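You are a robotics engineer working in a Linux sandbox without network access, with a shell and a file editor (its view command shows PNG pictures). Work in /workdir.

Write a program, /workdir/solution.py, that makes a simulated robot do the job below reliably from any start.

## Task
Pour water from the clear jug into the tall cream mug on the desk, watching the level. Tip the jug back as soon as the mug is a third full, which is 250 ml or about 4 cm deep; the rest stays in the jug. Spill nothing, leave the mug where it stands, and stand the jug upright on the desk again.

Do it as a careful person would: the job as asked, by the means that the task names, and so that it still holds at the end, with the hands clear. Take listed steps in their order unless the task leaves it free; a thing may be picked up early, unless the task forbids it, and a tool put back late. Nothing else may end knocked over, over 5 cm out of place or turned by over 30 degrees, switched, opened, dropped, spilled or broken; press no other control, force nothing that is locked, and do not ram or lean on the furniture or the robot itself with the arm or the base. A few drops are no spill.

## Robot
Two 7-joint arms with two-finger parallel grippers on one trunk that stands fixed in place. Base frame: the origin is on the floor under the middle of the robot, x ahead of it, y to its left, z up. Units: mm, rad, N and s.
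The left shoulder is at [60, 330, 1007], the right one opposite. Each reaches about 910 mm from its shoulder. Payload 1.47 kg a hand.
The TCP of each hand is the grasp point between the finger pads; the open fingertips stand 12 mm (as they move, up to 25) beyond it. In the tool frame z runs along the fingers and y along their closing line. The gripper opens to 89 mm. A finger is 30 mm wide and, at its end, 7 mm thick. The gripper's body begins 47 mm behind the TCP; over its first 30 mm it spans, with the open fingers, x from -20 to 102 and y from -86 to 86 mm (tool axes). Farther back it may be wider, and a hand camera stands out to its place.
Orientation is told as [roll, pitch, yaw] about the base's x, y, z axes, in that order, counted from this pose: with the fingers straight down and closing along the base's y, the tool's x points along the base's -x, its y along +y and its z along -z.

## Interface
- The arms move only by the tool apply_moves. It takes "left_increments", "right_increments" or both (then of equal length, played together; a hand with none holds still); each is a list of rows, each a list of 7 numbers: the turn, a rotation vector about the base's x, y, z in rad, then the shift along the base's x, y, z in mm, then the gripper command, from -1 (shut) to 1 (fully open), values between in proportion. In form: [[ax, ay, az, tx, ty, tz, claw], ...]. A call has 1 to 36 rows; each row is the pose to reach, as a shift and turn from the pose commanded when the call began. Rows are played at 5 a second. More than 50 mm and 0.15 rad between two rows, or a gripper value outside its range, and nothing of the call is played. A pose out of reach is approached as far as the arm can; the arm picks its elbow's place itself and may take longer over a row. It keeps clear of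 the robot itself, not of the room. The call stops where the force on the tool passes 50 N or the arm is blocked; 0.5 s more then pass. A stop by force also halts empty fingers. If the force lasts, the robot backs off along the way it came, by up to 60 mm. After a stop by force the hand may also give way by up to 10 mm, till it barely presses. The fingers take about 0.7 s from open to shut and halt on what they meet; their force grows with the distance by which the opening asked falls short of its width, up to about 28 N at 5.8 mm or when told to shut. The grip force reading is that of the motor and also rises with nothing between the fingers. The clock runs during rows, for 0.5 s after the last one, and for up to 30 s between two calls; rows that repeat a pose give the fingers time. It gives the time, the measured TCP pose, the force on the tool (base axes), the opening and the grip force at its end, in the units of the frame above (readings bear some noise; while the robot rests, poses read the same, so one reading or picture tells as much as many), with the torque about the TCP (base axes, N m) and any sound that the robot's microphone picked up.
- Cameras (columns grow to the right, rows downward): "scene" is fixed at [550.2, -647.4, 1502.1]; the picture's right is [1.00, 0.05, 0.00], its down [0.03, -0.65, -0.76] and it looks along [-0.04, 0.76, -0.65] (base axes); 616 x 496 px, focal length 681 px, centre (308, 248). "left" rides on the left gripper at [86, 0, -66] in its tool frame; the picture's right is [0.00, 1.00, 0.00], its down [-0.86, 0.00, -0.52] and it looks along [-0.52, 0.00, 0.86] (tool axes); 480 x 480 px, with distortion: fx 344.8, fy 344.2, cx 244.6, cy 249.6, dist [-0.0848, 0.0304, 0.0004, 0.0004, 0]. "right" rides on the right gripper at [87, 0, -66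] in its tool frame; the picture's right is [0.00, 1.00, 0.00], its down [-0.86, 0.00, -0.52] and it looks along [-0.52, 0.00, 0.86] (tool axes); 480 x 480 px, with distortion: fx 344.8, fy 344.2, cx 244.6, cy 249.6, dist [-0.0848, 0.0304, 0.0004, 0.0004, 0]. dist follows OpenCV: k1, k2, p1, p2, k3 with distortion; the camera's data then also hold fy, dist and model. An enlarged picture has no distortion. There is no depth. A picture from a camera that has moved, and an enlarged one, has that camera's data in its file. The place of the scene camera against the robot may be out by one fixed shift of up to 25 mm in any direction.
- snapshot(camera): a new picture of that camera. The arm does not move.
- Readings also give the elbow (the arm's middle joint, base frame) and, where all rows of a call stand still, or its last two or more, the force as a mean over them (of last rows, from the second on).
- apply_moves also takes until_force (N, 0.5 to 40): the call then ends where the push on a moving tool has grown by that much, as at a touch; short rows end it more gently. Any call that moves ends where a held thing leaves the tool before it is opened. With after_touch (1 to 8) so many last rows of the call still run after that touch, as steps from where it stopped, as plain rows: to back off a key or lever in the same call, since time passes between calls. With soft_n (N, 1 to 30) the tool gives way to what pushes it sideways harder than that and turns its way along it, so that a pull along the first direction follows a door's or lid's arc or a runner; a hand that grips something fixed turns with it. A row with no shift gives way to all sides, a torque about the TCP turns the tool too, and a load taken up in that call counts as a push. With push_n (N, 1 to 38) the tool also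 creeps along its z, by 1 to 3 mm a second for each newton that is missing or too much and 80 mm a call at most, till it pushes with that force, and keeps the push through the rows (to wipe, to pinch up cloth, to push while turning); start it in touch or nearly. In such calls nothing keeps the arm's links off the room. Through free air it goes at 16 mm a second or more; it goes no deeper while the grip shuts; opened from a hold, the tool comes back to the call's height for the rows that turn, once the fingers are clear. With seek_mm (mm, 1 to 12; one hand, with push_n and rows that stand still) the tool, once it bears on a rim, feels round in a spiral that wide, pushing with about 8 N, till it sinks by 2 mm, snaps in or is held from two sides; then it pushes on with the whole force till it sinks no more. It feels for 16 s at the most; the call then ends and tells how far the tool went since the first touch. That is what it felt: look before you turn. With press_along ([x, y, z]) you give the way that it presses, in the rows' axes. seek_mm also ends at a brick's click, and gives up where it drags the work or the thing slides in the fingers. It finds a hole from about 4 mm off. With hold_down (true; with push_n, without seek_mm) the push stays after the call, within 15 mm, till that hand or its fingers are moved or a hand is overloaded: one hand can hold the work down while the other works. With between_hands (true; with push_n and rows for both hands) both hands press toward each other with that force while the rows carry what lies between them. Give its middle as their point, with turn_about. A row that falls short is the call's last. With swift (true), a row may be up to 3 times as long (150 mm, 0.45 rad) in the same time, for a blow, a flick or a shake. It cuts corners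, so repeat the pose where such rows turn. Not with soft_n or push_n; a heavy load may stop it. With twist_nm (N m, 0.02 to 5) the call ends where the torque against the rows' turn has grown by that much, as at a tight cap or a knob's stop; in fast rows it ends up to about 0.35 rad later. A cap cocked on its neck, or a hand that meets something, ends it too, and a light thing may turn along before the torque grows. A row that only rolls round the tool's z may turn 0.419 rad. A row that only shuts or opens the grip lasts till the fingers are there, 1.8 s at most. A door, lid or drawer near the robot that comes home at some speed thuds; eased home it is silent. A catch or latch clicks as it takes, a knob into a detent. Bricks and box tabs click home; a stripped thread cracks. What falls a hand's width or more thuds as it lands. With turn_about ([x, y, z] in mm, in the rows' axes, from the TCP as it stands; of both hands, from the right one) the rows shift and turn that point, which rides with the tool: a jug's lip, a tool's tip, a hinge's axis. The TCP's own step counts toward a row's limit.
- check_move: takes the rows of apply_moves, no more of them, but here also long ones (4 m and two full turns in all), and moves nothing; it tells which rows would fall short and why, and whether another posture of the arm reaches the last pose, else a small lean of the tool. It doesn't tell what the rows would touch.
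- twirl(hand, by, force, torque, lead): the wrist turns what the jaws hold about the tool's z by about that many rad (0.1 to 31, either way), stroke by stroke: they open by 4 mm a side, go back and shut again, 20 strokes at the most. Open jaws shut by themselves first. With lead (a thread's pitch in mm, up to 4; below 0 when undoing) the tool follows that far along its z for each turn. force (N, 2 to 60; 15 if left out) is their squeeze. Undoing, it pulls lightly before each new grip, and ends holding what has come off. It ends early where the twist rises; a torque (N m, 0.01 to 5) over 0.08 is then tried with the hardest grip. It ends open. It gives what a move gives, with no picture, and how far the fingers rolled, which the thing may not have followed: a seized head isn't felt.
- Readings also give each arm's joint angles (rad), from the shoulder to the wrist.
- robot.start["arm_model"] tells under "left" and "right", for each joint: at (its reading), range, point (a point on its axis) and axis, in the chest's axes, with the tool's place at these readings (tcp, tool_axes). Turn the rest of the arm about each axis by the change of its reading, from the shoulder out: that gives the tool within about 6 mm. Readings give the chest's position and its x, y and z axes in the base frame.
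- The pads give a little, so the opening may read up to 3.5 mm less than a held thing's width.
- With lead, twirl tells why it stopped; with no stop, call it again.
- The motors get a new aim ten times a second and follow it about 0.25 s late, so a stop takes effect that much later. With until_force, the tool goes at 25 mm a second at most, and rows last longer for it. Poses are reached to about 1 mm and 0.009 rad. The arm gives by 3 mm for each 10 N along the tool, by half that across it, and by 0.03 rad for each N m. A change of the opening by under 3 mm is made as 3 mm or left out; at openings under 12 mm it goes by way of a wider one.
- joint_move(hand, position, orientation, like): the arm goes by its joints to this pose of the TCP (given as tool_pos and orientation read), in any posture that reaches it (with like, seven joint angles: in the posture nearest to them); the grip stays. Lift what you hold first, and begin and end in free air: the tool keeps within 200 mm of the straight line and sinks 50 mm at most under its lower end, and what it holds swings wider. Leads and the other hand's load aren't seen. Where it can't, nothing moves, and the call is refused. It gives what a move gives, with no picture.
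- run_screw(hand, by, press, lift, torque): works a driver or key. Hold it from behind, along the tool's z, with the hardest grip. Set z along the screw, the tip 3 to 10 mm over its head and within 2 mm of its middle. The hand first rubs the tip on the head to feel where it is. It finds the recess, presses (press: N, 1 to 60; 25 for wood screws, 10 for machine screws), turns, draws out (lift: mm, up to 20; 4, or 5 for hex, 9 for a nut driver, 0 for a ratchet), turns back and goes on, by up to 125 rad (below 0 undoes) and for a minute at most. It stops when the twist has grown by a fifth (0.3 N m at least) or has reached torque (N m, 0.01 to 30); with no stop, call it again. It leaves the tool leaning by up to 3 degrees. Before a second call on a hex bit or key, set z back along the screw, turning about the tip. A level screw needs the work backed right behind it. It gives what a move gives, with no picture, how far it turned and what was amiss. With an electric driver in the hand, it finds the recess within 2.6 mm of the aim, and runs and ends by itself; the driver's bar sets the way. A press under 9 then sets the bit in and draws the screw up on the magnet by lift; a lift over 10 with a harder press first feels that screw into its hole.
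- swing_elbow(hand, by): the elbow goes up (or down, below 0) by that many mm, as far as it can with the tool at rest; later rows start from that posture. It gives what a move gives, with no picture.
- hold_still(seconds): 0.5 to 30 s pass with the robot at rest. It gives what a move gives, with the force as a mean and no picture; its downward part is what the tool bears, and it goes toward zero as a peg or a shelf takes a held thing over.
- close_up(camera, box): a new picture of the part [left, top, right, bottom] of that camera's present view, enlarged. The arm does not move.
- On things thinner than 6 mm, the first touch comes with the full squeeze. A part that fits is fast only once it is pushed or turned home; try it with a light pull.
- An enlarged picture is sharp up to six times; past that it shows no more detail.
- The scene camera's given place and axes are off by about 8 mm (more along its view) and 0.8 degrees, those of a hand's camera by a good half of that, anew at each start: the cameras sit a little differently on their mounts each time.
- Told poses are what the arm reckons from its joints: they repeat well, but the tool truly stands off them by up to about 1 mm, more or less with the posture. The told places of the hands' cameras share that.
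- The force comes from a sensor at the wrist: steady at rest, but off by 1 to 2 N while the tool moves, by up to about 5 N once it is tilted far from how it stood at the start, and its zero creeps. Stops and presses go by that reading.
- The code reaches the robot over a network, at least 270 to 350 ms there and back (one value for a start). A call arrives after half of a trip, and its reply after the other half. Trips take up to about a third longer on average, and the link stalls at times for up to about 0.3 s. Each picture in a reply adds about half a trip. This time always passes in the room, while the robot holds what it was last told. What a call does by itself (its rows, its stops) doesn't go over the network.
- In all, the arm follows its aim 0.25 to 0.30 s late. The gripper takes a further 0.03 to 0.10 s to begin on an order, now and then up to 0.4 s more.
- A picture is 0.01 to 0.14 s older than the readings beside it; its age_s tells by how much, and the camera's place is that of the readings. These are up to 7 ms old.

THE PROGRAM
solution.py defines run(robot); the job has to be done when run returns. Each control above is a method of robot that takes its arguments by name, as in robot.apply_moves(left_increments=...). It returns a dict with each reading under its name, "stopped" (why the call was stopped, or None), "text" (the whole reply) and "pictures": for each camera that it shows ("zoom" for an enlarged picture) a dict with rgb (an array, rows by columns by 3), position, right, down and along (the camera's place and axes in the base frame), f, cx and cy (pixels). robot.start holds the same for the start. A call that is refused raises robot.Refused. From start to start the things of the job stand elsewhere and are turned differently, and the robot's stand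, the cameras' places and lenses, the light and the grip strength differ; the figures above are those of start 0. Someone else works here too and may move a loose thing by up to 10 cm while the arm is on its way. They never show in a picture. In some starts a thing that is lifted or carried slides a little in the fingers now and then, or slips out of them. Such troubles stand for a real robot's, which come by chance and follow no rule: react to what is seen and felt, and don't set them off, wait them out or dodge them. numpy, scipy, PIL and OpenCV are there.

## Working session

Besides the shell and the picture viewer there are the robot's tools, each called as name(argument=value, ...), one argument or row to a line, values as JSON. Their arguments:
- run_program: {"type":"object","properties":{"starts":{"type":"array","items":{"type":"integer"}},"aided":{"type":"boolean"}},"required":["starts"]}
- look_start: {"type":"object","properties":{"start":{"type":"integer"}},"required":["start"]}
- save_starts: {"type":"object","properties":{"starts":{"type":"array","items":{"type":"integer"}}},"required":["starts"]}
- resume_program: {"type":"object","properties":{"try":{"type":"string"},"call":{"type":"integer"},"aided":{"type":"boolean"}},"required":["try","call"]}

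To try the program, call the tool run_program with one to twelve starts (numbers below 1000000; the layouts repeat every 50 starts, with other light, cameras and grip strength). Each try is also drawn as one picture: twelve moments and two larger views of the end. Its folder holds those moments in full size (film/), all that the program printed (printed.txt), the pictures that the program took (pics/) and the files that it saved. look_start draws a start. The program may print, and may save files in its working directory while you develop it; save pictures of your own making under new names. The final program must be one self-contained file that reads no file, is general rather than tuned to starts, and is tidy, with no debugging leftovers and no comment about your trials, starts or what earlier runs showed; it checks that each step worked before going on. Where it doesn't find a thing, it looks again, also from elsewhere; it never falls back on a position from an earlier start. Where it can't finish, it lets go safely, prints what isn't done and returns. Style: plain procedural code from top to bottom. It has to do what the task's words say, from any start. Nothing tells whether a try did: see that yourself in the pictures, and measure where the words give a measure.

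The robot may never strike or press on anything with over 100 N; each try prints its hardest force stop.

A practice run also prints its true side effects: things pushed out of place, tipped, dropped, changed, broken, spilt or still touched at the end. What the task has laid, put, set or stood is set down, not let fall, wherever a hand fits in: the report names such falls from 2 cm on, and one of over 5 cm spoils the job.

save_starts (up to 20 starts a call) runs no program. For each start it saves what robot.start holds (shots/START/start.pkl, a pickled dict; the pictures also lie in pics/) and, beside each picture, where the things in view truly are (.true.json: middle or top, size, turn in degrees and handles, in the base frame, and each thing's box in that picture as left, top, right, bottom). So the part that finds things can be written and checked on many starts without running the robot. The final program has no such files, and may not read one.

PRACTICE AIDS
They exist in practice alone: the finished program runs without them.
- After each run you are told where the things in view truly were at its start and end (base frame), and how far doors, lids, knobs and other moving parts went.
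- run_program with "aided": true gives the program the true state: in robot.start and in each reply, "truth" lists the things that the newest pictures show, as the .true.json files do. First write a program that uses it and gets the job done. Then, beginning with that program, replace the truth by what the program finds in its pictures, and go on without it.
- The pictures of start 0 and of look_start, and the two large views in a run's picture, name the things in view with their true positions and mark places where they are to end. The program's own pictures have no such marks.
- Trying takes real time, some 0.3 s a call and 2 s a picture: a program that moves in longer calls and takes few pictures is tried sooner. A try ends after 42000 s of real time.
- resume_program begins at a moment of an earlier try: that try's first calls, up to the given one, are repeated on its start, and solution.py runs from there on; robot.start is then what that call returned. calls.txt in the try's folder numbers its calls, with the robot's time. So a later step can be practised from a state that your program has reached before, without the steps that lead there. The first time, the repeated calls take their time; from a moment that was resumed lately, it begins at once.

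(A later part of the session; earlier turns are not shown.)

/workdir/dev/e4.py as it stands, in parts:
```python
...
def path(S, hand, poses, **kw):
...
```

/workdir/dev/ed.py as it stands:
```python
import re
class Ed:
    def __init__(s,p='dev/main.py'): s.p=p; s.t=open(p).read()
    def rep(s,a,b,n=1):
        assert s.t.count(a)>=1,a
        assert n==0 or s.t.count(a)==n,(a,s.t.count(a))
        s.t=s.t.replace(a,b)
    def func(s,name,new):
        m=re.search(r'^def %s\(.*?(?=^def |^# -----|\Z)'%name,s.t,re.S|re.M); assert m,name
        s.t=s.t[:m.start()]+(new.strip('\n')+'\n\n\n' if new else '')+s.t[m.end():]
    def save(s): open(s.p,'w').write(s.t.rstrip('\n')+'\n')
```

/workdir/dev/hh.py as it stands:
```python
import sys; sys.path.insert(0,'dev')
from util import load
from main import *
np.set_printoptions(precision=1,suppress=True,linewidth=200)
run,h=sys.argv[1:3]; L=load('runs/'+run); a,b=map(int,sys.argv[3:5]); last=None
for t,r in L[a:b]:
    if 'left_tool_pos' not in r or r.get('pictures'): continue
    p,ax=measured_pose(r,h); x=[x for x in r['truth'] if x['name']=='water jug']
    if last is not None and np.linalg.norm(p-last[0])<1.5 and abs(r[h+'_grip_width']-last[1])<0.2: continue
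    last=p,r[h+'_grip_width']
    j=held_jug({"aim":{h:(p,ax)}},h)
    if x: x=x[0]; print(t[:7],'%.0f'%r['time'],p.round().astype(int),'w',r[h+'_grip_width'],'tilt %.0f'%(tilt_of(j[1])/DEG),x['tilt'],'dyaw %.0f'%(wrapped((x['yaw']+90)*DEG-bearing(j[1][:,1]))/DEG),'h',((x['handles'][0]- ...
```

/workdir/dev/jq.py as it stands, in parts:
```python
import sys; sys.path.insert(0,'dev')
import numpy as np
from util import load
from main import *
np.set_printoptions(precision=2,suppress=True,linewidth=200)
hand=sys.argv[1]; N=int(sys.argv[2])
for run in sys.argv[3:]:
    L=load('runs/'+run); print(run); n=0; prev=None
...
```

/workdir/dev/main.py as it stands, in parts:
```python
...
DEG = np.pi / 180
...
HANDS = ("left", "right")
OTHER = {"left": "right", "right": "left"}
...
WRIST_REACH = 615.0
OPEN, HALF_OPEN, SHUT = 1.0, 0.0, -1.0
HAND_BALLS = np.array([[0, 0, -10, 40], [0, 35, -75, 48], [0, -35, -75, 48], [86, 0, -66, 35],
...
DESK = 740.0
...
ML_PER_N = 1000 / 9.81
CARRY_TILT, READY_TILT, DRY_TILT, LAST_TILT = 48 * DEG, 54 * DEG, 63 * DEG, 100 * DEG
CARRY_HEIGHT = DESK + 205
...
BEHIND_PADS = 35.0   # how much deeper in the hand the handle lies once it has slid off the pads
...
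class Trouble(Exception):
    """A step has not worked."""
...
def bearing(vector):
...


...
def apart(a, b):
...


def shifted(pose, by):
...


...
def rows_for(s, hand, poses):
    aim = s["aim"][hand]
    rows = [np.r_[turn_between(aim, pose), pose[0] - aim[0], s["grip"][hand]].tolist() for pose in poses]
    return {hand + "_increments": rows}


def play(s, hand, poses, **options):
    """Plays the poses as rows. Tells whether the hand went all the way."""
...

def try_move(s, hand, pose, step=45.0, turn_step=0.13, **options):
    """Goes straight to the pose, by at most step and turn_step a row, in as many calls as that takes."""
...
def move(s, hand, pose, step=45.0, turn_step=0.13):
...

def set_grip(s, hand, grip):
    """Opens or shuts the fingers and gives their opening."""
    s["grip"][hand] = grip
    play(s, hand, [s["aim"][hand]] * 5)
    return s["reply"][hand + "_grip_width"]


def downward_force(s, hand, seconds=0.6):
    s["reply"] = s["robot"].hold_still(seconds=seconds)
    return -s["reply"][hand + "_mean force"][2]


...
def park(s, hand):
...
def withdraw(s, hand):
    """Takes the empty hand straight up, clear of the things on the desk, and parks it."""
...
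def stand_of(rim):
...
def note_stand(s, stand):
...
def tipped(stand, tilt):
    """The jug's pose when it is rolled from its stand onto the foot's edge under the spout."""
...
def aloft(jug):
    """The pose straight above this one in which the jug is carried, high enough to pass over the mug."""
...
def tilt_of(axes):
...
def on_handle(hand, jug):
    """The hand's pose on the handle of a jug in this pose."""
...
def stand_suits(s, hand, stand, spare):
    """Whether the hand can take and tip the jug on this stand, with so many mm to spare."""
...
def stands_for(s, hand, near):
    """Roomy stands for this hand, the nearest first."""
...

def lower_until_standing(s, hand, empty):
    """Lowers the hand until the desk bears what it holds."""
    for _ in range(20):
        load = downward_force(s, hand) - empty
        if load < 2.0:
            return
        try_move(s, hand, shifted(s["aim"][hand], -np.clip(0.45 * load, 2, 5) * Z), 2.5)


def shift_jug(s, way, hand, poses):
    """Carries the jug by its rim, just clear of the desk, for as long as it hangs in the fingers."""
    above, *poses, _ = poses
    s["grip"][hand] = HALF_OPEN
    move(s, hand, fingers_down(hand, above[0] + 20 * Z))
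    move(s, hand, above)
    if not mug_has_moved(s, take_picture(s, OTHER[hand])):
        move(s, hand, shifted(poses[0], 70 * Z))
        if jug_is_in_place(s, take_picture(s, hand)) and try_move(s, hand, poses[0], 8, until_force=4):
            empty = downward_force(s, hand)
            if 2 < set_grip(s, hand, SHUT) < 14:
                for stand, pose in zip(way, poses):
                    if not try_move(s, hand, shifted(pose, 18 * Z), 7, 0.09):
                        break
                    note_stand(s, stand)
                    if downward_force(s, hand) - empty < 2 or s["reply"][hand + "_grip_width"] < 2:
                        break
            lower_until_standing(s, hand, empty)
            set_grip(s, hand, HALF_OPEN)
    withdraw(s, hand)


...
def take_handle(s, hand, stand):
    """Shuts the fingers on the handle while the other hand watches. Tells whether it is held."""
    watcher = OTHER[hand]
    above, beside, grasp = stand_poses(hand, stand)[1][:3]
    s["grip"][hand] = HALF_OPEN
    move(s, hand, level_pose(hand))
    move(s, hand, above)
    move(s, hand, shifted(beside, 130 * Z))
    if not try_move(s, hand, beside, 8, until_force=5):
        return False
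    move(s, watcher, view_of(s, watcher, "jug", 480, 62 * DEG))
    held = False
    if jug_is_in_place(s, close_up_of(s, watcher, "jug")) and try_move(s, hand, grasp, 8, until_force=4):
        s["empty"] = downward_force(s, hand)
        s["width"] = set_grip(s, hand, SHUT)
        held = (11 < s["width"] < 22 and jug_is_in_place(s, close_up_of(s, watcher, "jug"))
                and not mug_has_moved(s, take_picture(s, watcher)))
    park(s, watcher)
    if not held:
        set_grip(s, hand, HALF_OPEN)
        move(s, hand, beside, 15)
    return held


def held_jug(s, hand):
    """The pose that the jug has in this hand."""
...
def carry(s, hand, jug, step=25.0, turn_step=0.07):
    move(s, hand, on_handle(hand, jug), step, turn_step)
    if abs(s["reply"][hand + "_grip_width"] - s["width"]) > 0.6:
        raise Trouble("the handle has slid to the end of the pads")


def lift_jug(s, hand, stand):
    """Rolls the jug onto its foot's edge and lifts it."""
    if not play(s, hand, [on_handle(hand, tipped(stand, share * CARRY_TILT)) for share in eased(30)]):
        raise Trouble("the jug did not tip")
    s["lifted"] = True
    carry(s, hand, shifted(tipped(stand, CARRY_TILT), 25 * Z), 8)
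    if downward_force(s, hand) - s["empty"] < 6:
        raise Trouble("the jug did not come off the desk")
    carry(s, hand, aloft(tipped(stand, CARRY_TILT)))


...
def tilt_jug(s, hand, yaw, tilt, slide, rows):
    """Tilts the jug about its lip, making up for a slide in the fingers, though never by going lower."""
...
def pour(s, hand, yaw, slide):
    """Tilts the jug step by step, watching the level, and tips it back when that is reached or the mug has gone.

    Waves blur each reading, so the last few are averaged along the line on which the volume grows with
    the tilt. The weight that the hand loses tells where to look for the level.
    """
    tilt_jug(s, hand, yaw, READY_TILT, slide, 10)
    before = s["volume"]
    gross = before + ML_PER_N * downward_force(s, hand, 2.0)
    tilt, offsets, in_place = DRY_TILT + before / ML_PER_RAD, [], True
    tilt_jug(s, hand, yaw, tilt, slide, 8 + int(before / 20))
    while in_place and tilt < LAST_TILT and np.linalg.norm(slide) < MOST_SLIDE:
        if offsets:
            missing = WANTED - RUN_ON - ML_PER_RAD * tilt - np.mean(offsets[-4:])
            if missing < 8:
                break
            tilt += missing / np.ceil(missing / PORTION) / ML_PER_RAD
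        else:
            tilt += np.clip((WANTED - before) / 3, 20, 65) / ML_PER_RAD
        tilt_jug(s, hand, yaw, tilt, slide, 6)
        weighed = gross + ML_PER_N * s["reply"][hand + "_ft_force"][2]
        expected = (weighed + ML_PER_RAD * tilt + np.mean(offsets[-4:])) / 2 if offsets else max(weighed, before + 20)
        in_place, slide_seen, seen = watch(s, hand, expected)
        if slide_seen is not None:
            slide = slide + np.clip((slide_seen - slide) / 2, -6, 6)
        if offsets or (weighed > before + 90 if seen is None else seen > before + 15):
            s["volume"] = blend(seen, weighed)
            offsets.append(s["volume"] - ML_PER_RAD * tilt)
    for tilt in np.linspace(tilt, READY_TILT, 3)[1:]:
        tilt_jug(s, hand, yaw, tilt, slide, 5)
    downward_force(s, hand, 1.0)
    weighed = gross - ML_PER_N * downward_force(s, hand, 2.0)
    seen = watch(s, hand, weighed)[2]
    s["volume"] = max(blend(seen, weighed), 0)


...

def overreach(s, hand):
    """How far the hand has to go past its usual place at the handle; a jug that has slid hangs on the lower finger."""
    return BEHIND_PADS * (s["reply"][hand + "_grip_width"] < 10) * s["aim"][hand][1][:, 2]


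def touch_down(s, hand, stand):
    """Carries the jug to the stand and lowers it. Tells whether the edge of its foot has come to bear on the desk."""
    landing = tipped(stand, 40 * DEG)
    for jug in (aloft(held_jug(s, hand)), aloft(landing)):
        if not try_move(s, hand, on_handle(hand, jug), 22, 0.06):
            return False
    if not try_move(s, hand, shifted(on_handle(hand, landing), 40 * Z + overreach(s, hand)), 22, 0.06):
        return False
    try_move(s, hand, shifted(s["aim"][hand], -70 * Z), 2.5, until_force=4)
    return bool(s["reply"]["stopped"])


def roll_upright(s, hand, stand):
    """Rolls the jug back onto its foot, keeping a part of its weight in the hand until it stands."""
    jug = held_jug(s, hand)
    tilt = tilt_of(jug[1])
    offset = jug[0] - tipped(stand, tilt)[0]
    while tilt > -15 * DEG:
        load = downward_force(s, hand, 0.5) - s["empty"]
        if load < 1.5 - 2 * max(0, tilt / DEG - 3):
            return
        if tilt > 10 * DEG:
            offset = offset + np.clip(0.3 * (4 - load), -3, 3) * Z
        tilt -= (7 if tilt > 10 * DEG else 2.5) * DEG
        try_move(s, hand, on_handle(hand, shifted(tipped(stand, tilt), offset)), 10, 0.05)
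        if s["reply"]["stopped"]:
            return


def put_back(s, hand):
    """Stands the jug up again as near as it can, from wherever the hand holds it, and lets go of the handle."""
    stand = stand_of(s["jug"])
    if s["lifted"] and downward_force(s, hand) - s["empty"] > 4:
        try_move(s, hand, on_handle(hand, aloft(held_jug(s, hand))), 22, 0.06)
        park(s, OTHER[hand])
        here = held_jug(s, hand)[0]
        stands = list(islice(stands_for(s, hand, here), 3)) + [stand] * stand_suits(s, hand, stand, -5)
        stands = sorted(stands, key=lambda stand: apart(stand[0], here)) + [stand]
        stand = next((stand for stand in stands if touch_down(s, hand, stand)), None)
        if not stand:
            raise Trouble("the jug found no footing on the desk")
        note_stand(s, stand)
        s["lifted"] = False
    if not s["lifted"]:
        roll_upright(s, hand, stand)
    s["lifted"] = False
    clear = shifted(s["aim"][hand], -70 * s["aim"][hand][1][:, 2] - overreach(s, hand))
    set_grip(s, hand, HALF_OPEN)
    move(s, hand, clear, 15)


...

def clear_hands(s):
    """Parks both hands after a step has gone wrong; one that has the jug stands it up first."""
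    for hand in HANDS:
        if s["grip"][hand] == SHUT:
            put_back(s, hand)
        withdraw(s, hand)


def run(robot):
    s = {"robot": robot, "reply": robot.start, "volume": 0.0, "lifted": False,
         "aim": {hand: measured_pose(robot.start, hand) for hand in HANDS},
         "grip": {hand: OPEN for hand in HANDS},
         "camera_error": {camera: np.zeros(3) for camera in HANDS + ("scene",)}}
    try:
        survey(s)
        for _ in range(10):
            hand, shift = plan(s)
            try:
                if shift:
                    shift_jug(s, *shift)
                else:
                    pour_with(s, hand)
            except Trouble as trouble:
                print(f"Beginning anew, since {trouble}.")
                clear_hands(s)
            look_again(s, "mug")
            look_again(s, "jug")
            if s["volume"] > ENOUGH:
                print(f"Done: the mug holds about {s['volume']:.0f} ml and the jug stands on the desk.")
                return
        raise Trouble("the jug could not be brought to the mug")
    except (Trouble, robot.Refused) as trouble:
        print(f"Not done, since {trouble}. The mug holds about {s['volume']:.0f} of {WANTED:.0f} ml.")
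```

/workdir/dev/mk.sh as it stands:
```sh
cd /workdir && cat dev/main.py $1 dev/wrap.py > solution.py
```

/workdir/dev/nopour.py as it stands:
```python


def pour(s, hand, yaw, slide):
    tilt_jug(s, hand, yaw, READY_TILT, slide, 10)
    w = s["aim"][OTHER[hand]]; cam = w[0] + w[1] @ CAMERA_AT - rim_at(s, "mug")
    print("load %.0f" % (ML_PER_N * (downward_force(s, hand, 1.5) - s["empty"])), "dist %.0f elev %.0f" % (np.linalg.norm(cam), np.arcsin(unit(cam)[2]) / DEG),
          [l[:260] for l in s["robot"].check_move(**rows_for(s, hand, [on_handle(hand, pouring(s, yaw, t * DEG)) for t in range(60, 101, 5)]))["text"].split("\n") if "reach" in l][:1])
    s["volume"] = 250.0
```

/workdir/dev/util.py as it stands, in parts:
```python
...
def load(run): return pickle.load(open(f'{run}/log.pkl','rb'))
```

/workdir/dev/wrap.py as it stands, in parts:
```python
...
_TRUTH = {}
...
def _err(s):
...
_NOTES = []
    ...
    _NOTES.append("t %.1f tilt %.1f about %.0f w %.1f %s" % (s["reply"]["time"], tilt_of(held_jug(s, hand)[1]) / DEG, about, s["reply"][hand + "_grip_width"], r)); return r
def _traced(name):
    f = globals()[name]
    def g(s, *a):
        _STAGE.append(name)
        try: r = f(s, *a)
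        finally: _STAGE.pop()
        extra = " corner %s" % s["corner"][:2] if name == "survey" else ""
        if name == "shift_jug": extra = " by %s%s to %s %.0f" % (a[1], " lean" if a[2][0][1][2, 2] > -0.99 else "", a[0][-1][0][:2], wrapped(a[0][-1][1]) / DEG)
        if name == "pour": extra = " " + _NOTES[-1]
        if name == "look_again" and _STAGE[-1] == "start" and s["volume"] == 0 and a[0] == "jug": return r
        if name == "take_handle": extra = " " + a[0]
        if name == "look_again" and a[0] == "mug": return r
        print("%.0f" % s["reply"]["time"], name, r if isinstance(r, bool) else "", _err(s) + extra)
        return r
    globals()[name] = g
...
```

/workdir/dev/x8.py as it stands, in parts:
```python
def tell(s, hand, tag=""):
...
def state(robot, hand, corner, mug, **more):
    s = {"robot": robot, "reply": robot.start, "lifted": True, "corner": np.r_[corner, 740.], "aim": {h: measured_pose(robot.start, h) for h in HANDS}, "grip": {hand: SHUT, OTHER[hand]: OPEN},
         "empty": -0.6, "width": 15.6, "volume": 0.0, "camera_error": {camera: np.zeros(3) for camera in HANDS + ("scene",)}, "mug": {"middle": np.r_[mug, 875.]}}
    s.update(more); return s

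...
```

```bash
cd /workdir; python3 - <<'E'
import sys,glob; sys.path.insert(0,'dev')
from util import load
from main import *
np.set_printoptions(precision=1,suppress=True,linewidth=200)
out=[]
for run in sorted(glob.glob('runs/03[01]_*')+glob.glob('runs/023_*')):
    L=load(run); o=run[9:]
    for i,(t,r) in enumerate(L):
        if 'take_handle' in t and 'left_mean force' in r and i+1<len(L):
            n=L[i+1][1]
            for h in HANDS:
                if 'left_grip_width' in n and r[h+'_grip_width']>30 and n[h+'_grip_width']<22: hand=h; e=np.array(r[h+'_mean force']); em=np.array(r[h+'_moment'])
        if 'put_back' in t and (i+1==len(L) or 'put_back' not in L[i+1][0]):
            o+=' %.1f/%.2f'%(np.linalg.norm(r[hand+'_ft_force']-e),np.linalg.norm(r[hand+'_moment']-em))
    out.append(o)
print('; '.join(out))
E
```

```text
start51 0.5/0.09; start53 0.4/0.04; start54 0.4/0.05; start55 0.2/0.04; start57 10.6/0.36; start58 0.5/0.06; start60 0.5/0.06; start61 0.4/0.07; start0 0.8/0.10; start2 0.2/0.18; start55 0.5/0.05; start57 0.4/0.07 0.2/0.01 0.4/0.06; start62 0.4/0.05; start63 0.6/0.05; start64 0.6/0.08 0.6/0.07; start65 0.5/0.05; start66 0.3/0.04; start67 0.3/0.05; start68 1.0/0.09 0.8/0.11 0.6/0.05 0.4/0.03; start69 0.2/0.01; start70 0.5/0.10; start72 0.4/0.04; start73 1.1/0.28; start74 4.4/0.92
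```

```bash
cd /workdir; cp dev/main.py dev/main_v5.py; python3 - <<'E'
import sys; sys.path.insert(0,'dev')
from ed import Ed
e=Ed()
e.rep('CARRY_TILT, READY_TILT, DRY_TILT, LAST_TILT = 48 * DEG, 54 * DEG, 63 * DEG, 100 * DEG','SETTLE_TILT, CARRY_TILT, READY_TILT, DRY_TILT, LAST_TILT = np.array([7, 48, 54, 63, 100]) * DEG')
e.rep('OPEN, HALF_OPEN, SHUT = 1.0, 0.0, -1.0','OPEN, HALF_OPEN, SHUT = 89.0, 44.5, 0.0')
e.rep('pose[0] - aim[0], s["grip"][hand]]','pose[0] - aim[0], 2 * s["grip"][hand] / OPEN - 1]')
e.func('set_grip','''
def set_grip(s, hand, opening):
    """Asks the fingers for this opening and gives the one they reach."""
    s["grip"][hand] = opening
    play(s, hand, [s["aim"][hand]] * 5)
    return s["reply"][hand + "_grip_width"]
''')
e.func('downward_force','''
def felt(s, hand, seconds=0.6):
    """The mean force on the resting hand, beyond what it read when it was empty."""
    s["reply"] = s["robot"].hold_still(seconds=seconds)
    return np.array(s["reply"][hand + "_mean force"]) - s["empty"][hand]


def tare(s, hand):
    s["empty"][hand] = s["empty"][hand] + felt(s, hand)


def load(s, hand, seconds=0.6):
    return -felt(s, hand, seconds)[2]
''')
e.func('lower_until_standing','''
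def lower_until_standing(s, hand):
    """Lowers the hand until the desk bears what it holds."""
    for _ in range(20):
        weight = load(s, hand)
        if weight < 2.0:
            return
        try_move(s, hand, shifted(s["aim"][hand], -np.clip(0.45 * weight, 2, 5) * Z), 2.5)
''')
e.rep('            empty = downward_force(s, hand)\n','            tare(s, hand)\n')
e.rep('downward_force(s, hand) - empty < 2','load(s, hand) < 2')
e.rep('lower_until_standing(s, hand, empty)','lower_until_standing(s, hand)')
e.rep('        s["empty"] = downward_force(s, hand)\n','        tare(s, hand)\n        s["holder"] = hand\n')
e.rep('''    if not held:
        set_grip(s, hand, HALF_OPEN)
        move(s, hand, beside, 15)
''','''    if not held:
        s["holder"] = None
        set_grip(s, hand, HALF_OPEN)
        move(s, hand, beside, 15)
''')
e.rep('''    if abs(s["reply"][hand + "_grip_width"] - s["width"]) > 0.6:
        raise Trouble("the handle has slid to the end of the pads")''','''    if s["reply"][hand + "_grip_width"] < s["width"] - 1:
        raise Trouble("the handle has slid off the pads")''')
e.rep('downward_force(s, hand) - s["empty"] < 6','load(s, hand) < 6')
e.rep('ML_PER_N * downward_force(s, hand, 2.0)','ML_PER_N * load(s, hand, 2.0)',2)
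e.rep('ML_PER_N * s["reply"][hand + "_ft_force"][2]','ML_PER_N * (s["reply"][hand + "_ft_force"] - s["empty"][hand])[2]')
e.rep('    downward_force(s, hand, 1.0)\n','    s["robot"].hold_still(seconds=1.0)\n')
e.func('overreach','')
e.func('touch_down','''
def touch_down(s, hand, stand):
    """Carries the jug to the stand and lowers it. Tells whether the edge of its foot has come to bear on the desk."""
    landing = tipped(stand, 40 * DEG)
    for jug in (aloft(held_jug(s, hand)), aloft(landing)):
        if not try_move(s, hand, on_handle(hand, jug), 22, 0.06):
            return False
    place, axes = on_handle(hand, landing)
    if s["reply"][hand + "_grip_width"] < 10:
        place = place + BEHIND_PADS * axes[:, 2]
    if not try_move(s, hand, (place + 40 * Z, axes), 22, 0.06):
        return False
    try_move(s, hand, (place - 30 * Z, axes), 2.5, until_force=4)
    return bool(s["reply"]["stopped"])


def land(s, hand):
    """Brings the lifted jug down on the nearest stand."""
    try_move(s, hand, on_handle(hand, aloft(held_jug(s, hand))), 22, 0.06)
    park(s, OTHER[hand])
    here, old = held_jug(s, hand)[0], stand_of(s["jug"])
    stands = list(islice(stands_for(s, hand, here), 3)) + ([old] if stand_suits(s, hand, old, 0) else [])
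    for stand in sorted(stands, key=lambda stand: apart(stand[0], here)) + [old]:
        if touch_down(s, hand, stand):
            note_stand(s, stand)
            s["lifted"] = False
            return
    raise Trouble("the jug found no footing on the desk")
''')
e.func('roll_upright','''
def roll_upright(s, hand):
    """Rolls the jug back onto its foot with a part of its weight in the hand, and lets it settle in loose fingers."""
    place, axes = held_jug(s, hand)
    tilt, yaw = tilt_of(axes), bearing(axes[:, 1]) - 90 * DEG
    foot = place - tipped((np.zeros(3), yaw), tilt)[0]
    while tilt > SETTLE_TILT:
        foot[2] += np.clip(0.3 * (4 - load(s, hand, 0.5)), -3, 3)
        tilt = max(tilt - 7 * DEG, SETTLE_TILT)
        try_move(s, hand, on_handle(hand, tipped((foot, yaw), tilt)), 10, 0.05)
        if s["reply"]["stopped"]:
            raise Trouble("the jug did not roll back onto its foot")
    set_grip(s, hand, max(s["reply"][hand + "_grip_width"] + 8, 13))
    foot[2] = DESK - 3
    try_move(s, hand, on_handle(hand, tipped((foot, yaw), 0)), 4, 0.03)


def let_go(s, hand):
    """Draws the fingers out of the handle.

    They open only after a first short pull: a handle that has slid behind the pads would stay hooked
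    there, unless that pull swivels the jug away from the hand.
    """
    place, axes = s["aim"][hand]
    try_move(s, hand, (place - 40 * axes[:, 2], axes), 8)
    set_grip(s, hand, HALF_OPEN)
    try_move(s, hand, (place - 75 * axes[:, 2], axes), 8)
    if np.linalg.norm(felt(s, hand)) > 2.3:
        try_move(s, hand, (place, axes), 8)
        raise Trouble("the fingers did not come out of the handle")
    try_move(s, hand, (place - 105 * axes[:, 2], axes), 15)
    s["holder"], s["lifted"] = None, False
''')
e.func('put_back','''
def put_back(s, hand):
    """Stands the jug up again, from wherever the hand holds it, and lets go of it."""
    if s["grip"][hand] != SHUT:
        set_grip(s, hand, SHUT)
    if s["lifted"] and load(s, hand) > 4:
        land(s, hand)
    if not s["lifted"]:
        roll_upright(s, hand)
    let_go(s, hand)
''')
e.func('clear_hands','''
def clear_hands(s):
    """Parks both hands after a step has gone wrong; one that has the jug stands it up first."""
    if s["holder"]:
        put_back(s, s["holder"])
    for hand in HANDS:
        withdraw(s, hand)
''')
e.rep('"volume": 0.0, "lifted": False,','"volume": 0.0, "holder": None, "lifted": False,')
e.rep('''         "grip": {hand: OPEN for hand in HANDS},
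''','''         "grip": {hand: OPEN for hand in HANDS},
         "empty": {hand: np.zeros(3) for hand in HANDS},
''')
e.rep('for _ in range(10):\n            hand, shift','for _ in range(15):\n            hand, shift')
e.save()
assert 'downward_force' not in e.t
t=open('dev/x8.py').read().replace('"empty": -0.6','"holder": hand, "empty": {hand: np.array([0.6, 0.5, 2.4])}')
open('dev/x8.py','w').write(t)
E
cat > dev/x9.py <<'E'

def run(robot):
    hand = "left"; s = state(robot, hand, [538, 602], [578, 256], lifted=False)
    _p = play
    def play2(s, h, poses, **o):
        ok = _p(s, h, poses, **o); tell(s, hand); return ok
    globals()["play"] = play2
    roll_upright(s, hand); let_go(s, hand)
E
sh dev/mk.sh "dev/x8.py dev/x9.py"
```

```text
(no output)
```

resume_program(
  try="031_start74",
  call=181,
  aided=true,
)

```text
start 74: the program ran to its end; ended at 311 s after 17 calls; force stops 0; side effects: none; picture: runs/034_start74/film.png
truly, at the start (base frame, mm): water jug middle [608.0, -174.0, 845.0], turned 131.0 degrees; mug middle [598.0, 254.0, 808.0], turned -5.0 degrees
truly, at the end (base frame, mm): water jug middle [660.0, -103.0, 845.0], turned 88.0 degrees; mug middle [598.0, 254.0, 808.0], turned -5.0 degrees; tablet computer middle [857.0, -23.0, 841.0], turned -89.0 degrees; interface lead middle [908.0, -253.0, 745.0]; audio interface gain knob middle [961.0, -240.0, 782.0], turned to 0.0 degrees (shut 0.0, open 270.0); audio interface phantom switch middle [956.0, -285.0, 780.0], turned to -0.0 degrees (shut 0.0, open 50.0); far screen power button middle [1061.0, -54.0, 1002.0], slid to -0.0 (shut 0.0, open 2.0)
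truly, parts that move: tablet power button slides from 0 (shut) to 1 (open) mm: -0 at the start, -0 to -0 on the way, -0 at the end; audio interface gain knob turns from 0 (shut) to 270 (open) degrees: 0 at the start, 0 to 0 on the way, 0 at the end; audio interface phantom switch turns from 0 (shut) to 50 (open) degrees: -0 at the start, -0 to -0 on the way, -0 at the end; audio interface monitor knob turns from 0 (shut) to 270 (open) degrees: 135 at the start, 135 to 135 on the way, 135 at the end; far screen power button slides from 0 (shut) to 2 (open) mm: -0 at the start, -0 to -0 on the way, -0 at the end
 283 [ 677 -139  936] w 4.7 tilt 33 27 dyaw -1 h [-10   0 -31] c [-33  83 -34] F [0.2, 0.2, -6.5] M [-1  0  4]
 286 [ 688 -118  926] w 4.7 tilt 26 20 dyaw -1 h [ -9   0 -31] c [-33  83 -34] F [0.4, 0.1, -6.7] M [0 1 4]
 289 [699 -98 913] w 5.0 tilt 19 14 dyaw 0 h [ -9   0 -31] c [-33  82 -33] F [-0.1, -0.2, -5.1] M [-1  0  3]
 292 [709 -79 898] w 4.7 tilt 12 8 dyaw 0 h [ -9   0 -31] c [-33  82 -33] F [0.4, 0.1, -3.5] M [-1  1  2]
 295 [715 -67 886] w 4.3 tilt 7 5 dyaw -1 h [ -9   0 -31] c [-33  82 -33] F [-1.1, 2.1, 1.5] M [-3 -2  1]
 297 [716 -65 886] w 13.3 tilt 7 2 dyaw -3 h [ -9   4 -29] c [-34  86 -34] F [0.3, 3.2, -0.5] M [-3 -1  2]
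 300 [724 -52 874] w 14.0 tilt 0 5 dyaw -4 h [ -7   5 -29] c [-34  86 -35] F [-1.0, -1.3, 2.4] M [-1 -3  0]
 302 [689 -33 876] w 13.3 tilt 0 0 dyaw 26 h [ -5   2 -27] c [-34  73   9] F [0.7, -2.8, 0.7] M [ 0 -3  0]
 305 [689 -32 876] w 44.3 tilt -0 0 dyaw 26 h [ -5   3 -26] c [-35  75  11] F [0.5, 0.6, 2.6] M [-1 -3  0]
 307 [658 -15 879] w 44.3 tilt -0 0 dyaw 26 h [-4  3  9] c [-35  75  45] F [0.7, 0.6, 2.6] M [-1 -4  0]
 311 [632  -1 880] w 44.3 tilt -0 0 dyaw 26 h [-3  4 38] c [-34  75  75] F [0.3, 0.5, 2.5] M [-1 -3  0]
```

```bash
cd /workdir; python3 - <<'E'
w=open('dev/wrap.py').read()
w=w.replace('''def _traced(name):''','''_roll = roll_upright
def roll_upright(s, hand):
    t = _TRUTH.get("water jug"); p, ax = s["aim"][hand]
    _NOTES.append("w %.1f h %s" % (s["reply"][hand + "_grip_width"], t and ((t["handles"][0] - p) @ ax).round())); _roll(s, hand)
def _traced(name):''')
w=w.replace('if name == "pour": extra','if name in ("pour", "put_back") and _NOTES: extra')
w=w.replace('''        print("%.0f" % s["reply"]["time"], name, r if isinstance(r, bool) else "", _err(s) + extra)''','''        if name == "look_again" and s["volume"] == 0: return r
        print("%.0f" % s["reply"]["time"], name, r if isinstance(r, bool) else "", (_err(s).split(" mug")[0] if name in ("put_back", "survey") else "") + extra)''')
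w=w.replace('''        extra = " corner %s" % s["corner"][:2] if name == "survey" else ""''','''        extra = ""''')
open('dev/wrap.py','w').write(w)
open('dev/nopour.py','w').write('''

def pour(s, hand, yaw, slide):
    for tilt in (54, 62, 54): tilt_jug(s, hand, yaw, tilt * DEG, slide, 10)
    s["volume"] = 250.0
''')
E
sh dev/mk.sh dev/nopour.py
```

```text
(no output)
```

run_program(
  starts=[57,68,74,64,51,66,71,75,76,77,78,79],
  aided=true,
)

```text
start 57: the program ran to its end; ended at 411 s after 282 calls; force stops 0; side effects: none; picture: runs/035_start57/film.png
truly, at the start (base frame, mm): water jug middle [682.0, -277.0, 845.0], turned 83.0 degrees; mug middle [709.0, 178.0, 808.0], turned 123.0 degrees
truly, at the end (base frame, mm): water jug middle [688.0, -126.0, 845.0], turned 97.0 degrees; mug middle [709.0, 178.0, 808.0], turned 123.0 degrees
truly, parts that move: audio interface phantom switch turns from 0 (shut) to 50 (open) degrees: -0 at the start, -0 to -0 on the way, -0 at the end; audio interface gain knob turns from 0 (shut) to 270 (open) degrees: 0 at the start, 0 to 0 on the way, 0 at the end; audio interface monitor knob turns from 0 (shut) to 270 (open) degrees: 135 at the start, 135 to 135 on the way, 135 at the end; little desk lamp power button slides from 0 (shut) to 3 (open) mm: -0 at the start, -0 to -0 on the way, -0 at the end; far screen power button slides from 0 (shut) to 2 (open) mm: -0 at the start, -0 to -0 on the way, -0 at the end
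45 survey   jug err [-1.4  3.2] -0.2
100 shift_jug   by right to [ 662. -214.] 58
150 shift_jug   by right to [ 662. -214.] 58
240 shift_jug   by right to [ 662. -214.] 58
285 take_handle True  left
325 pour   t 316.0 tilt 54.0 about 0 w 15.3 (True, array([-19.1,   5.6,   3. ]), None)
392 put_back   jug err [ -4.2 -11.7] -35.2 w 17.7 h [ -3.  -1. -19.]
411 look_again  
Done: the mug holds about 250 ml and the jug stands on the desk.

start 68: the program ran to its end; ended at 346 s after 216 calls; force stops 0; side effects: none; picture: runs/035_start68/film.png
truly, at the start (base frame, mm): water jug middle [715.0, -304.0, 845.0], turned -6.0 degrees; mug middle [745.0, 302.0, 808.0], turned 79.0 degrees
truly, at the end (base frame, mm): water jug middle [633.0, 47.0, 845.0], turned 105.0 degrees; mug middle [745.0, 302.0, 808.0], turned 79.0 degrees
truly, parts that move: tablet power button slides from 0 (shut) to 1 (open) mm: -0 at the start, -0 to -0 on the way, -0 at the end; little desk lamp power button slides from 0 (shut) to 3 (open) mm: -0 at the start, -0 to -0 on the way, -0 at the end; audio interface monitor knob turns from 0 (shut) to 270 (open) degrees: 135 at the start, 135 to 135 on the way, 135 at the end; audio interface phantom switch turns from 0 (shut) to 50 (open) degrees: -0 at the start, -0 to -0 on the way, -0 at the end; audio interface gain knob turns from 0 (shut) to 270 (open) degrees: 0 at the start, 0 to 0 on the way, 0 at the end; far screen power button slides from 0 (shut) to 2 (open) mm: -0 at the start, -0 to -0 on the way, -0 at the end
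44 survey   jug err [ 1.2 -0.2] -0.7
96 shift_jug   by right to [ 639. -239.] 55
177 shift_jug   by right to [ 639. -239.] 55
218 take_handle True  left
260 pour   t 250.3 tilt 54.0 about 0 w 17.6 (True, array([-15.9,  -2.5,   2.8]), None)
325 put_back   jug err [ -0.9 -10.4] -33.9 w 16.0 h [ -3.  -1. -22.]
346 look_again  
Done: the mug holds about 250 ml and the jug stands on the desk.

start 74: the program ran to its end; ended at 297 s after 188 calls; force stops 0; side effects: none; picture: runs/035_start74/film.png
truly, at the start (base frame, mm): water jug middle [608.0, -174.0, 845.0], turned 131.0 degrees; mug middle [598.0, 254.0, 808.0], turned -5.0 degrees
truly, at the end (base frame, mm): water jug middle [656.0, -104.0, 845.0], turned 62.0 degrees; mug middle [598.0, 254.0, 808.0], turned -5.0 degrees
truly, parts that move: tablet power button slides from 0 (shut) to 1 (open) mm: -0 at the start, -0 to -0 on the way, -0 at the end; audio interface gain knob turns from 0 (shut) to 270 (open) degrees: 0 at the start, 0 to 0 on the way, 0 at the end; audio interface phantom switch turns from 0 (shut) to 50 (open) degrees: -0 at the start, -0 to -0 on the way, -0 at the end; audio interface monitor knob turns from 0 (shut) to 270 (open) degrees: 135 at the start, 135 to 135 on the way, 135 at the end; little desk lamp power button slides from 0 (shut) to 3 (open) mm: -0 at the start, -0 to -0 on the way, -0 at the end; far screen power button slides from 0 (shut) to 2 (open) mm: -0 at the start, -0 to -0 on the way, -0 at the end
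44 survey   jug err [-2.   1.6] 0.4
124 shift_jug   by right to [ 618. -203.] 56
169 take_handle True  left
210 pour   t 200.0 tilt 54.0 about 0 w 15.5 (True, array([-10.7,   1.4,   4.6]), None)
277 put_back   jug err [-0.6 -0.6] -0.2 w 15.5 h [-2. -1. -1.]
297 look_again  
Done: the mug holds about 250 ml and the jug stands on the desk.

start 64: the program ran to its end; ended at 301 s after 192 calls; force stops 0; side effects: none; picture: runs/035_start64/film.png
truly, at the start (base frame, mm): water jug middle [595.0, -33.0, 845.0], turned 109.0 degrees; mug middle [703.0, 272.0, 808.0], turned 1.0 degrees
truly, at the end (base frame, mm): water jug middle [678.0, -24.0, 845.0], turned 92.0 degrees; mug middle [703.0, 272.0, 808.0], turned 1.0 degrees
truly, parts that move: tablet power button slides from 0 (shut) to 1 (open) mm: -0 at the start, -0 to -0 on the way, -0 at the end; little desk lamp power button slides from 0 (shut) to 3 (open) mm: -0 at the start, -0 to -0 on the way, -0 at the end; audio interface gain knob turns from 0 (shut) to 270 (open) degrees: 0 at the start, 0 to 0 on the way, 0 at the end; far screen power button slides from 0 (shut) to 2 (open) mm: -0 at the start, -0 to -0 on the way, -0 at the end; audio interface phantom switch turns from 0 (shut) to 50 (open) degrees: -0 at the start, -0 to -0 on the way, -0 at the end; audio interface monitor knob turns from 0 (shut) to 270 (open) degrees: 135 at the start, 135 to 135 on the way, 135 at the end
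44 survey   jug err [0.2 1.8] -0.1
127 shift_jug   by right to [612. -49.] 66
172 take_handle True  left
213 pour   t 203.7 tilt 54.0 about 0 w 17.1 (True, array([-20.3,   2.5,   0.6]), None)
280 put_back   jug err [-16.9   1.5] -24.2 w 5.6 h [-10.   1. -30.]
301 look_again  
Done: the mug holds about 250 ml and the jug stands on the desk.

start 51: the program ran to its end; ended at 292 s after 169 calls; force stops 0; side effects: none; picture: runs/035_start51/film.png
truly, at the start (base frame, mm): water jug middle [726.0, -159.0, 845.0], turned -67.0 degrees; mug middle [816.0, 290.0, 808.0], turned 84.0 degrees
truly, at the end (base frame, mm): water jug middle [705.0, 74.0, 845.0], turned 76.0 degrees; mug middle [816.0, 290.0, 808.0], turned 84.0 degrees
truly, parts that move: little desk lamp power button slides from 0 (shut) to 3 (open) mm: -0 at the start, -0 to -0 on the way, -0 at the end; audio interface gain knob turns from 0 (shut) to 270 (open) degrees: 0 at the start, 0 to 0 on the way, 0 at the end; audio interface phantom switch turns from 0 (shut) to 50 (open) degrees: -0 at the start, -0 to -0 on the way, -0 at the end; audio interface monitor knob turns from 0 (shut) to 270 (open) degrees: 135 at the start, 135 to 135 on the way, 135 at the end; far screen power button slides from 0 (shut) to 2 (open) mm: -0 at the start, -0 to -0 on the way, -0 at the end
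44 survey   jug err [ 0.5 -2.3] 0.0
126 shift_jug   by right lean to [ 697. -128.] 44
168 take_handle True  left
209 pour   t 200.1 tilt 54.0 about 0 w 15.6 (True, array([-10.2,   0.2,   3.5]), None)
272 put_back   jug err [-1.6 -1.3] 0.0 w 15.6 h [-3. -3.  1.]
292 look_again  
Done: the mug holds about 250 ml and the jug stands on the desk.

start 66: the program ran to its end; ended at 303 s after 218 calls; force stops 0; side effects: none; picture: runs/035_start66/film.png
truly, at the start (base frame, mm): water jug middle [643.0, -228.0, 845.0], turned -78.0 degrees; mug middle [627.0, 12.0, 808.0], turned 171.0 degrees
truly, at the end (base frame, mm): water jug middle [673.0, -275.0, 845.0], turned -53.0 degrees; mug middle [627.0, 12.0, 808.0], turned 171.0 degrees
truly, parts that move: audio interface gain knob turns from 0 (shut) to 270 (open) degrees: 0 at the start, 0 to 0 on the way, 0 at the end; audio interface phantom switch turns from 0 (shut) to 50 (open) degrees: -0 at the start, -0 to -0 on the way, -0 at the end; tablet power button slides from 0 (shut) to 1 (open) mm: -0 at the start, -0 to -0 on the way, -0 at the end; audio interface monitor knob turns from 0 (shut) to 270 (open) degrees: 135 at the start, 135 to 135 on the way, 135 at the end; near screen power button slides from 0 (shut) to 2 (open) mm: -0 at the start, -0 to -0 on the way, -0 at the end
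46 survey   jug err [-0.7 -1.7] -0.8
133 shift_jug   by right to [ 635. -251.] -52
187 take_handle True  right
218 pour   t 208.8 tilt 54.0 about 0 w 15.5 (True, array([-8.6, -3.8,  3.3]), None)
278 put_back   jug err [2.9 2.8] 0.5 w 15.5 h [-3.  1. -4.]
303 look_again  
Done: the mug holds about 250 ml and the jug stands on the desk.

start 71: the program ran to its end; ended at 296 s after 168 calls; force stops 0; side effects: none; picture: runs/035_start71/film.png
truly, at the start (base frame, mm): water jug middle [559.0, -186.0, 845.0], turned -42.0 degrees; mug middle [775.0, 336.0, 808.0], turned 165.0 degrees
truly, at the end (base frame, mm): water jug middle [632.0, 133.0, 845.0], turned 59.0 degrees; mug middle [775.0, 336.0, 808.0], turned 165.0 degrees; far screen middle [962.0, 167.0, 1136.0], turned -74.0 degrees
truly, parts that move: little desk lamp power button slides from 0 (shut) to 3 (open) mm: -0 at the start, -0 to -0 on the way, -0 at the end; tablet power button slides from 0 (shut) to 1 (open) mm: -0 at the start, -0 to -0 on the way, -0 at the end; audio interface monitor knob turns from 0 (shut) to 270 (open) degrees: 135 at the start, 135 to 135 on the way, 135 at the end; audio interface gain knob turns from 0 (shut) to 270 (open) degrees: 0 at the start, 0 to 0 on the way, 0 at the end; audio interface phantom switch turns from 0 (shut) to 50 (open) degrees: -0 at the start, -0 to -0 on the way, -0 at the end; far screen power button slides from 0 (shut) to 2 (open) mm: -0 at the start, -0 to -0 on the way, -0 at the end
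45 survey   jug err [ 0.7 -2.4] -0.1
121 shift_jug   by right to [ 568. -165.] 36
165 take_handle True  left
207 pour   t 198.0 tilt 54.0 about 0 w 15.5 (True, array([-6.2, -8.2,  1.3]), None)
276 put_back   jug err [-0.4 -0.3] -0.5 w 15.5 h [-3. -2. -1.]
296 look_again  
Done: the mug holds about 250 ml and the jug stands on the desk.

start 75: the program ran to its end; ended at 301 s after 169 calls; force stops 0; side effects: none; picture: runs/035_start75/film.png
truly, at the start (base frame, mm): water jug middle [742.0, -148.0, 845.0], turned 97.0 degrees; mug middle [841.0, 256.0, 808.0], turned -146.0 degrees
truly, at the end (base frame, mm): water jug middle [722.0, 478.0, 845.0], turned 76.0 degrees; mug middle [841.0, 256.0, 808.0], turned -146.0 degrees
truly, parts that move: tablet power button slides from 0 (shut) to 1 (open) mm: -0 at the start, -0 to -0 on the way, -0 at the end; little desk lamp power button slides from 0 (shut) to 3 (open) mm: -0 at the start, -0 to -0 on the way, -0 at the end; audio interface gain knob turns from 0 (shut) to 270 (open) degrees: 0 at the start, 0 to 0 on the way, 0 at the end; audio interface phantom switch turns from 0 (shut) to 50 (open) degrees: -0 at the start, -0 to -0 on the way, -0 at the end; audio interface monitor knob turns from 0 (shut) to 270 (open) degrees: 135 at the start, 135 to 135 on the way, 135 at the end; far screen power button slides from 0 (shut) to 2 (open) mm: -0 at the start, -0 to -0 on the way, -0 at the end
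48 survey   jug err [-0.3  1.5] 0.2
128 shift_jug   by right lean to [ 720. -147.] 64
173 take_handle True  left
214 pour   t 204.8 tilt 54.0 about 0 w 15.6 (True, array([-10.3,  -6.9,   6.6]), None)
278 put_back   jug err [4.4 0.7] -5.4 w 15.6 h [-4. -2. -7.]
300 look_again  
Done: the mug holds about 250 ml and the jug stands on the desk.

start 76: the program ran to its end; ended at 317 s after 211 calls; force stops 0; side effects: none; picture: runs/035_start76/film.png
truly, at the start (base frame, mm): water jug middle [647.0, -237.0, 845.0], turned 90.0 degrees; mug middle [654.0, -8.0, 808.0], turned 10.0 degrees
truly, at the end (base frame, mm): water jug middle [655.0, -296.0, 845.0], turned -55.0 degrees; mug middle [654.0, -8.0, 808.0], turned 10.0 degrees; far screen middle [962.0, 167.0, 1136.0], turned -74.0 degrees
truly, parts that move: tablet power button slides from 0 (shut) to 1 (open) mm: -0 at the start, -0 to -0 on the way, -0 at the end; audio interface phantom switch turns from 0 (shut) to 50 (open) degrees: -0 at the start, -0 to -0 on the way, -0 at the end; audio interface gain knob turns from 0 (shut) to 270 (open) degrees: 0 at the start, 0 to 0 on the way, 0 at the end; audio interface monitor knob turns from 0 (shut) to 270 (open) degrees: 135 at the start, 135 to 135 on the way, 135 at the end; near screen power button slides from 0 (shut) to 2 (open) mm: -0 at the start, -0 to -0 on the way, -0 at the end
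47 survey   jug err [-2.1  0.8] -0.4
145 shift_jug   by right to [ 631. -284.] -55
201 take_handle True  right
235 pour   t 224.9 tilt 54.0 about 0 w 15.6 (True, array([-10.8,  -0.8,   4.2]), None)
296 put_back   jug err [ 0.3 -3.5] -0.8 w 15.6 h [-1.  1.  3.]
317 look_again  
Done: the mug holds about 250 ml and the jug stands on the desk.

start 77: the program ran to its end; ended at 406 s after 232 calls; force stops 0; side effects: none; picture: runs/035_start77/film.png
truly, at the start (base frame, mm): water jug middle [701.0, -12.0, 845.0], turned -94.0 degrees; mug middle [787.0, 385.0, 808.0], turned 15.0 degrees
truly, at the end (base frame, mm): water jug middle [689.0, 143.0, 845.0], turned 82.0 degrees; mug middle [787.0, 385.0, 808.0], turned 15.0 degrees
truly, parts that move: little desk lamp power button slides from 0 (shut) to 3 (open) mm: -0 at the start, -0 to -0 on the way, -0 at the end; tablet power button slides from 0 (shut) to 1 (open) mm: -0 at the start, -0 to -0 on the way, -0 at the end; audio interface gain knob turns from 0 (shut) to 270 (open) degrees: 0 at the start, 0 to 0 on the way, 0 at the end; audio interface phantom switch turns from 0 (shut) to 50 (open) degrees: -0 at the start, -0 to -0 on the way, -0 at the end; far screen power button slides from 0 (shut) to 2 (open) mm: -0 at the start, -0 to -0 on the way, -0 at the end
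48 survey   jug err [ 0.1 -3. ] 0.1
131 shift_jug   by left lean to [618.  18.] -49
228 shift_jug   by left lean to [618.  18.] 51
273 take_handle True  left
316 pour   t 305.0 tilt 54.0 about 0 w 15.1 (True, array([-16.3,  -5.3,   1.9]), None)
384 put_back   jug err [7.7 1.2] -0.5 w 15.7 h [-2. -1. -7.]
406 look_again  
Done: the mug holds about 250 ml and the jug stands on the desk.

start 78: the program ran to its end; ended at 358 s after 234 calls; force stops 0; side effects: none; picture: runs/035_start78/film.png
truly, at the start (base frame, mm): water jug middle [599.0, -94.0, 845.0], turned -103.0 degrees; mug middle [662.0, 173.0, 808.0], turned 171.0 degrees
truly, at the end (base frame, mm): water jug middle [647.0, -141.0, 845.0], turned 88.0 degrees; mug middle [662.0, 173.0, 808.0], turned 171.0 degrees
truly, parts that move: tablet power button slides from 0 (shut) to 1 (open) mm: -0 at the start, -0 to -0 on the way, -0 at the end; audio interface phantom switch turns from 0 (shut) to 50 (open) degrees: -0 at the start, -0 to -0 on the way, -0 at the end; audio interface monitor knob turns from 0 (shut) to 270 (open) degrees: 135 at the start, 135 to 135 on the way, 135 at the end; little desk lamp power button slides from 0 (shut) to 3 (open) mm: -0 at the start, -0 to -0 on the way, -0 at the end; audio interface gain knob turns from 0 (shut) to 270 (open) degrees: 0 at the start, 0 to 0 on the way, 0 at the end; far screen power button slides from 0 (shut) to 2 (open) mm: -0 at the start, -0 to -0 on the way, -0 at the end
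44 survey   jug err [-2.9 -2.3] 0.0
98 shift_jug   by right to [ 620. -157.] 59
192 shift_jug   by right to [ 620. -157.] 59
236 take_handle True  left
275 pour   t 265.7 tilt 54.0 about 0 w 16.0 (True, array([-21.9,   6.1,   1.2]), None)
Putting the jug back, since the handle has slid off the pads.
338 put_back   jug err [-17.3   1.3] -26.2 w 4.4 h [-12.   0. -31.]
357 look_again  
Done: the mug holds about 250 ml and the jug stands on the desk.

start 79: the program ran to its end; ended at 191 s after 116 calls; force stops 0; side effects: none; picture: runs/035_start79/film.png
truly, at the start (base frame, mm): water jug middle [641.0, -263.0, 845.0], turned -51.0 degrees; mug middle [610.0, 299.0, 808.0], turned -145.0 degrees
truly, at the end (base frame, mm): water jug middle [663.0, 48.0, 845.0], turned -41.0 degrees; mug middle [610.0, 299.0, 808.0], turned -145.0 degrees
truly, parts that move: audio interface monitor knob turns from 0 (shut) to 270 (open) degrees: 135 at the start, 135 to 135 on the way, 135 at the end; audio interface phantom switch turns from 0 (shut) to 50 (open) degrees: -0 at the start, -0 to -0 on the way, -0 at the end; audio interface gain knob turns from 0 (shut) to 270 (open) degrees: 0 at the start, 0 to 0 on the way, 0 at the end; near screen power button slides from 0 (shut) to 2 (open) mm: -0 at the start, -0 to -0 on the way, -0 at the end
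44 survey   jug err [ 2.4 -0.9] -0.1
80 take_handle True  right
114 pour   t 104.9 tilt 54.0 about 0 w 17.2 (True, array([-22.3, -12.6,   7.1]), None)
   ! put_back 77 None ['right hand out of reach, approached as far as the arm can: row 2 (row 2: the arm is stretched; short by 4.0 mm and 0.017 rad)']
172 put_back   jug err [17.   8.6] 15.0 w 17.2 h [ -7.   0. -20.]
191 look_again  
Done: the mug holds about 250 ml and the jug stands on the desk.
```

```bash
cd /workdir; python3 - <<'E'
import sys,glob; sys.path.insert(0,'dev')
from util import load
from main import *
np.set_printoptions(precision=0,suppress=True,linewidth=200)
for run in sorted(glob.glob('runs/03[015]_*')+glob.glob('runs/02[123]_*')):
    L=load(run); last={}
    for t,r in L:
        if 'left_tool_pos' not in r: continue
        for x in r.get('truth',[]):
            if x['name'] in('mug','water jug'):
                c=np.array(x['centre']); near=min(np.linalg.norm(c-r[h+'_tool_pos']) for h in HANDS)
                if x['name'] in last and np.linalg.norm(c-last[x['name']][0])>8 and min(near,last[x['name']][1])>150: print(run,t,x['name'],last[x['name']][0],c)
                last[x['name']]=c,near
for run in ('035_start57','035_start78'):
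    L=load('runs/'+run); print(run)
    for t,r in L:
        if 'shift' in t and 'right_mean force' in r and r['right_grip_width']<30:
            x=[x for x in r['truth'] if x['name']=='water jug'][0]
            print(' %s w%.0f F%.0f z%d t%d'%(t[:3],r['right_grip_width'],r['right_mean force'][2],x['foot_top_z'][0],x['tilt']),end=';')
    print()
E
```

```text
Traceback (most recent call last):
  File "<stdin>", line 6, in <module>
TypeError: load() missing 1 required positional argument: 'hand'
```

```bash
cd /workdir; sed -i 's/^from util import load\b/from util import load as load_log/; s/\bload(run)/load_log(run)/; s/\bload(.runs/load_log(\x27runs/' dev/hh.py dev/tr.py dev/sl3.py dev/jq.py; python3 - <<'E'
import sys,glob; sys.path.insert(0,'dev')
from main import *
from util import load
np.set_printoptions(precision=0,suppress=True,linewidth=200)
for run in sorted(glob.glob('runs/03[015]_*')+glob.glob('runs/02[123]_*')):
    L=load(run); last={}
    for t,r in L:
        if 'left_tool_pos' not in r: continue
        for x in r.get('truth',[]):
            if x['name'] in('mug','water jug'):
                c=np.array(x['centre']); near=min(np.linalg.norm(c-r[h+'_tool_pos']) for h in HANDS)
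                if x['name'] in last and np.linalg.norm(c-last[x['name']][0])>8 and min(near,last[x['name']][1])>150: print(run,t,x['name'],last[x['name']][0],c)
                last[x['name']]=c,near
for run in ('035_start57','035_start78'):
    L=load('runs/'+run); print(run)
    for t,r in L:
        if 'shift' in t and 'right_mean force' in r and r['right_grip_width']<30:
            x=[x for x in r['truth'] if x['name']=='water jug'][0]
            print(' %s w%.0f F%.0f z%d t%d'%(t[:3],r['right_grip_width'],r['right_mean force'][2],x['foot_top_z'][0],x['tilt']),end=';')
    print()
E
```

```text
runs/031_start74 186_search mug [598. 254. 808.] [558. 281. 808.]
035_start57
 035 w7 F0 z740 t0; 037 w7 F-13 z743 t5; 038 w7 F-13 z743 t5; 039 w7 F-13 z743 t5; 041 w7 F-13 z751 t4; 043 w7 F-13 z751 t4; 045 w6 F4 z735 t4; 046 w6 F4 z735 t4; 067 w7 F-0 z740 t0; 069 w6 F-0 z738 t3; 070 w6 F-0 z738 t3; 091 w7 F0 z740 t0; 093 w7 F-13 z743 t4; 094 w7 F-13 z743 t4; 095 w7 F-13 z743 t4; 097 w7 F-13 z750 t4; 099 w7 F-13 z750 t4; 101 w7 F-13 z751 t4; 103 w7 F-13 z749 t4; 105 w7 F-13 z750 t3; 107 w7 F-13 z751 t3; 108 w7 F-13 z751 t3; 110 w7 F-13 z746 t3; 112 w7 F-13 z741 t3; 114 w7 F-9 z738 t3; 116 w7 F-4 z739 t3; 118 w7 F-2 z739 t3; 120 w7 F0 z739 t2;
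035_start78
 035 w7 F0 z740 t0; 037 w7 F-14 z749 t4; 038 w7 F-13 z751 t4; 039 w7 F-14 z751 t4; 041 w6 F0 z739 t3; 042 w6 F0 z739 t3; 063 w7 F0 z740 t0; 065 w7 F-14 z744 t5; 066 w7 F-14 z744 t5; 067 w7 F-14 z744 t5; 069 w6 F-13 z744 t4; 071 w6 F-13 z744 t4; 073 w6 F-13 z745 t4; 075 w6 F-13 z745 t4; 077 w6 F-13 z743 t4; 079 w6 F-14 z743 t4; 080 w6 F-14 z743 t4; 082 w6 F-13 z737 t4; 084 w6 F-5 z737 t4; 086 w6 F-3 z737 t3; 088 w6 F-0 z737 t3;
```

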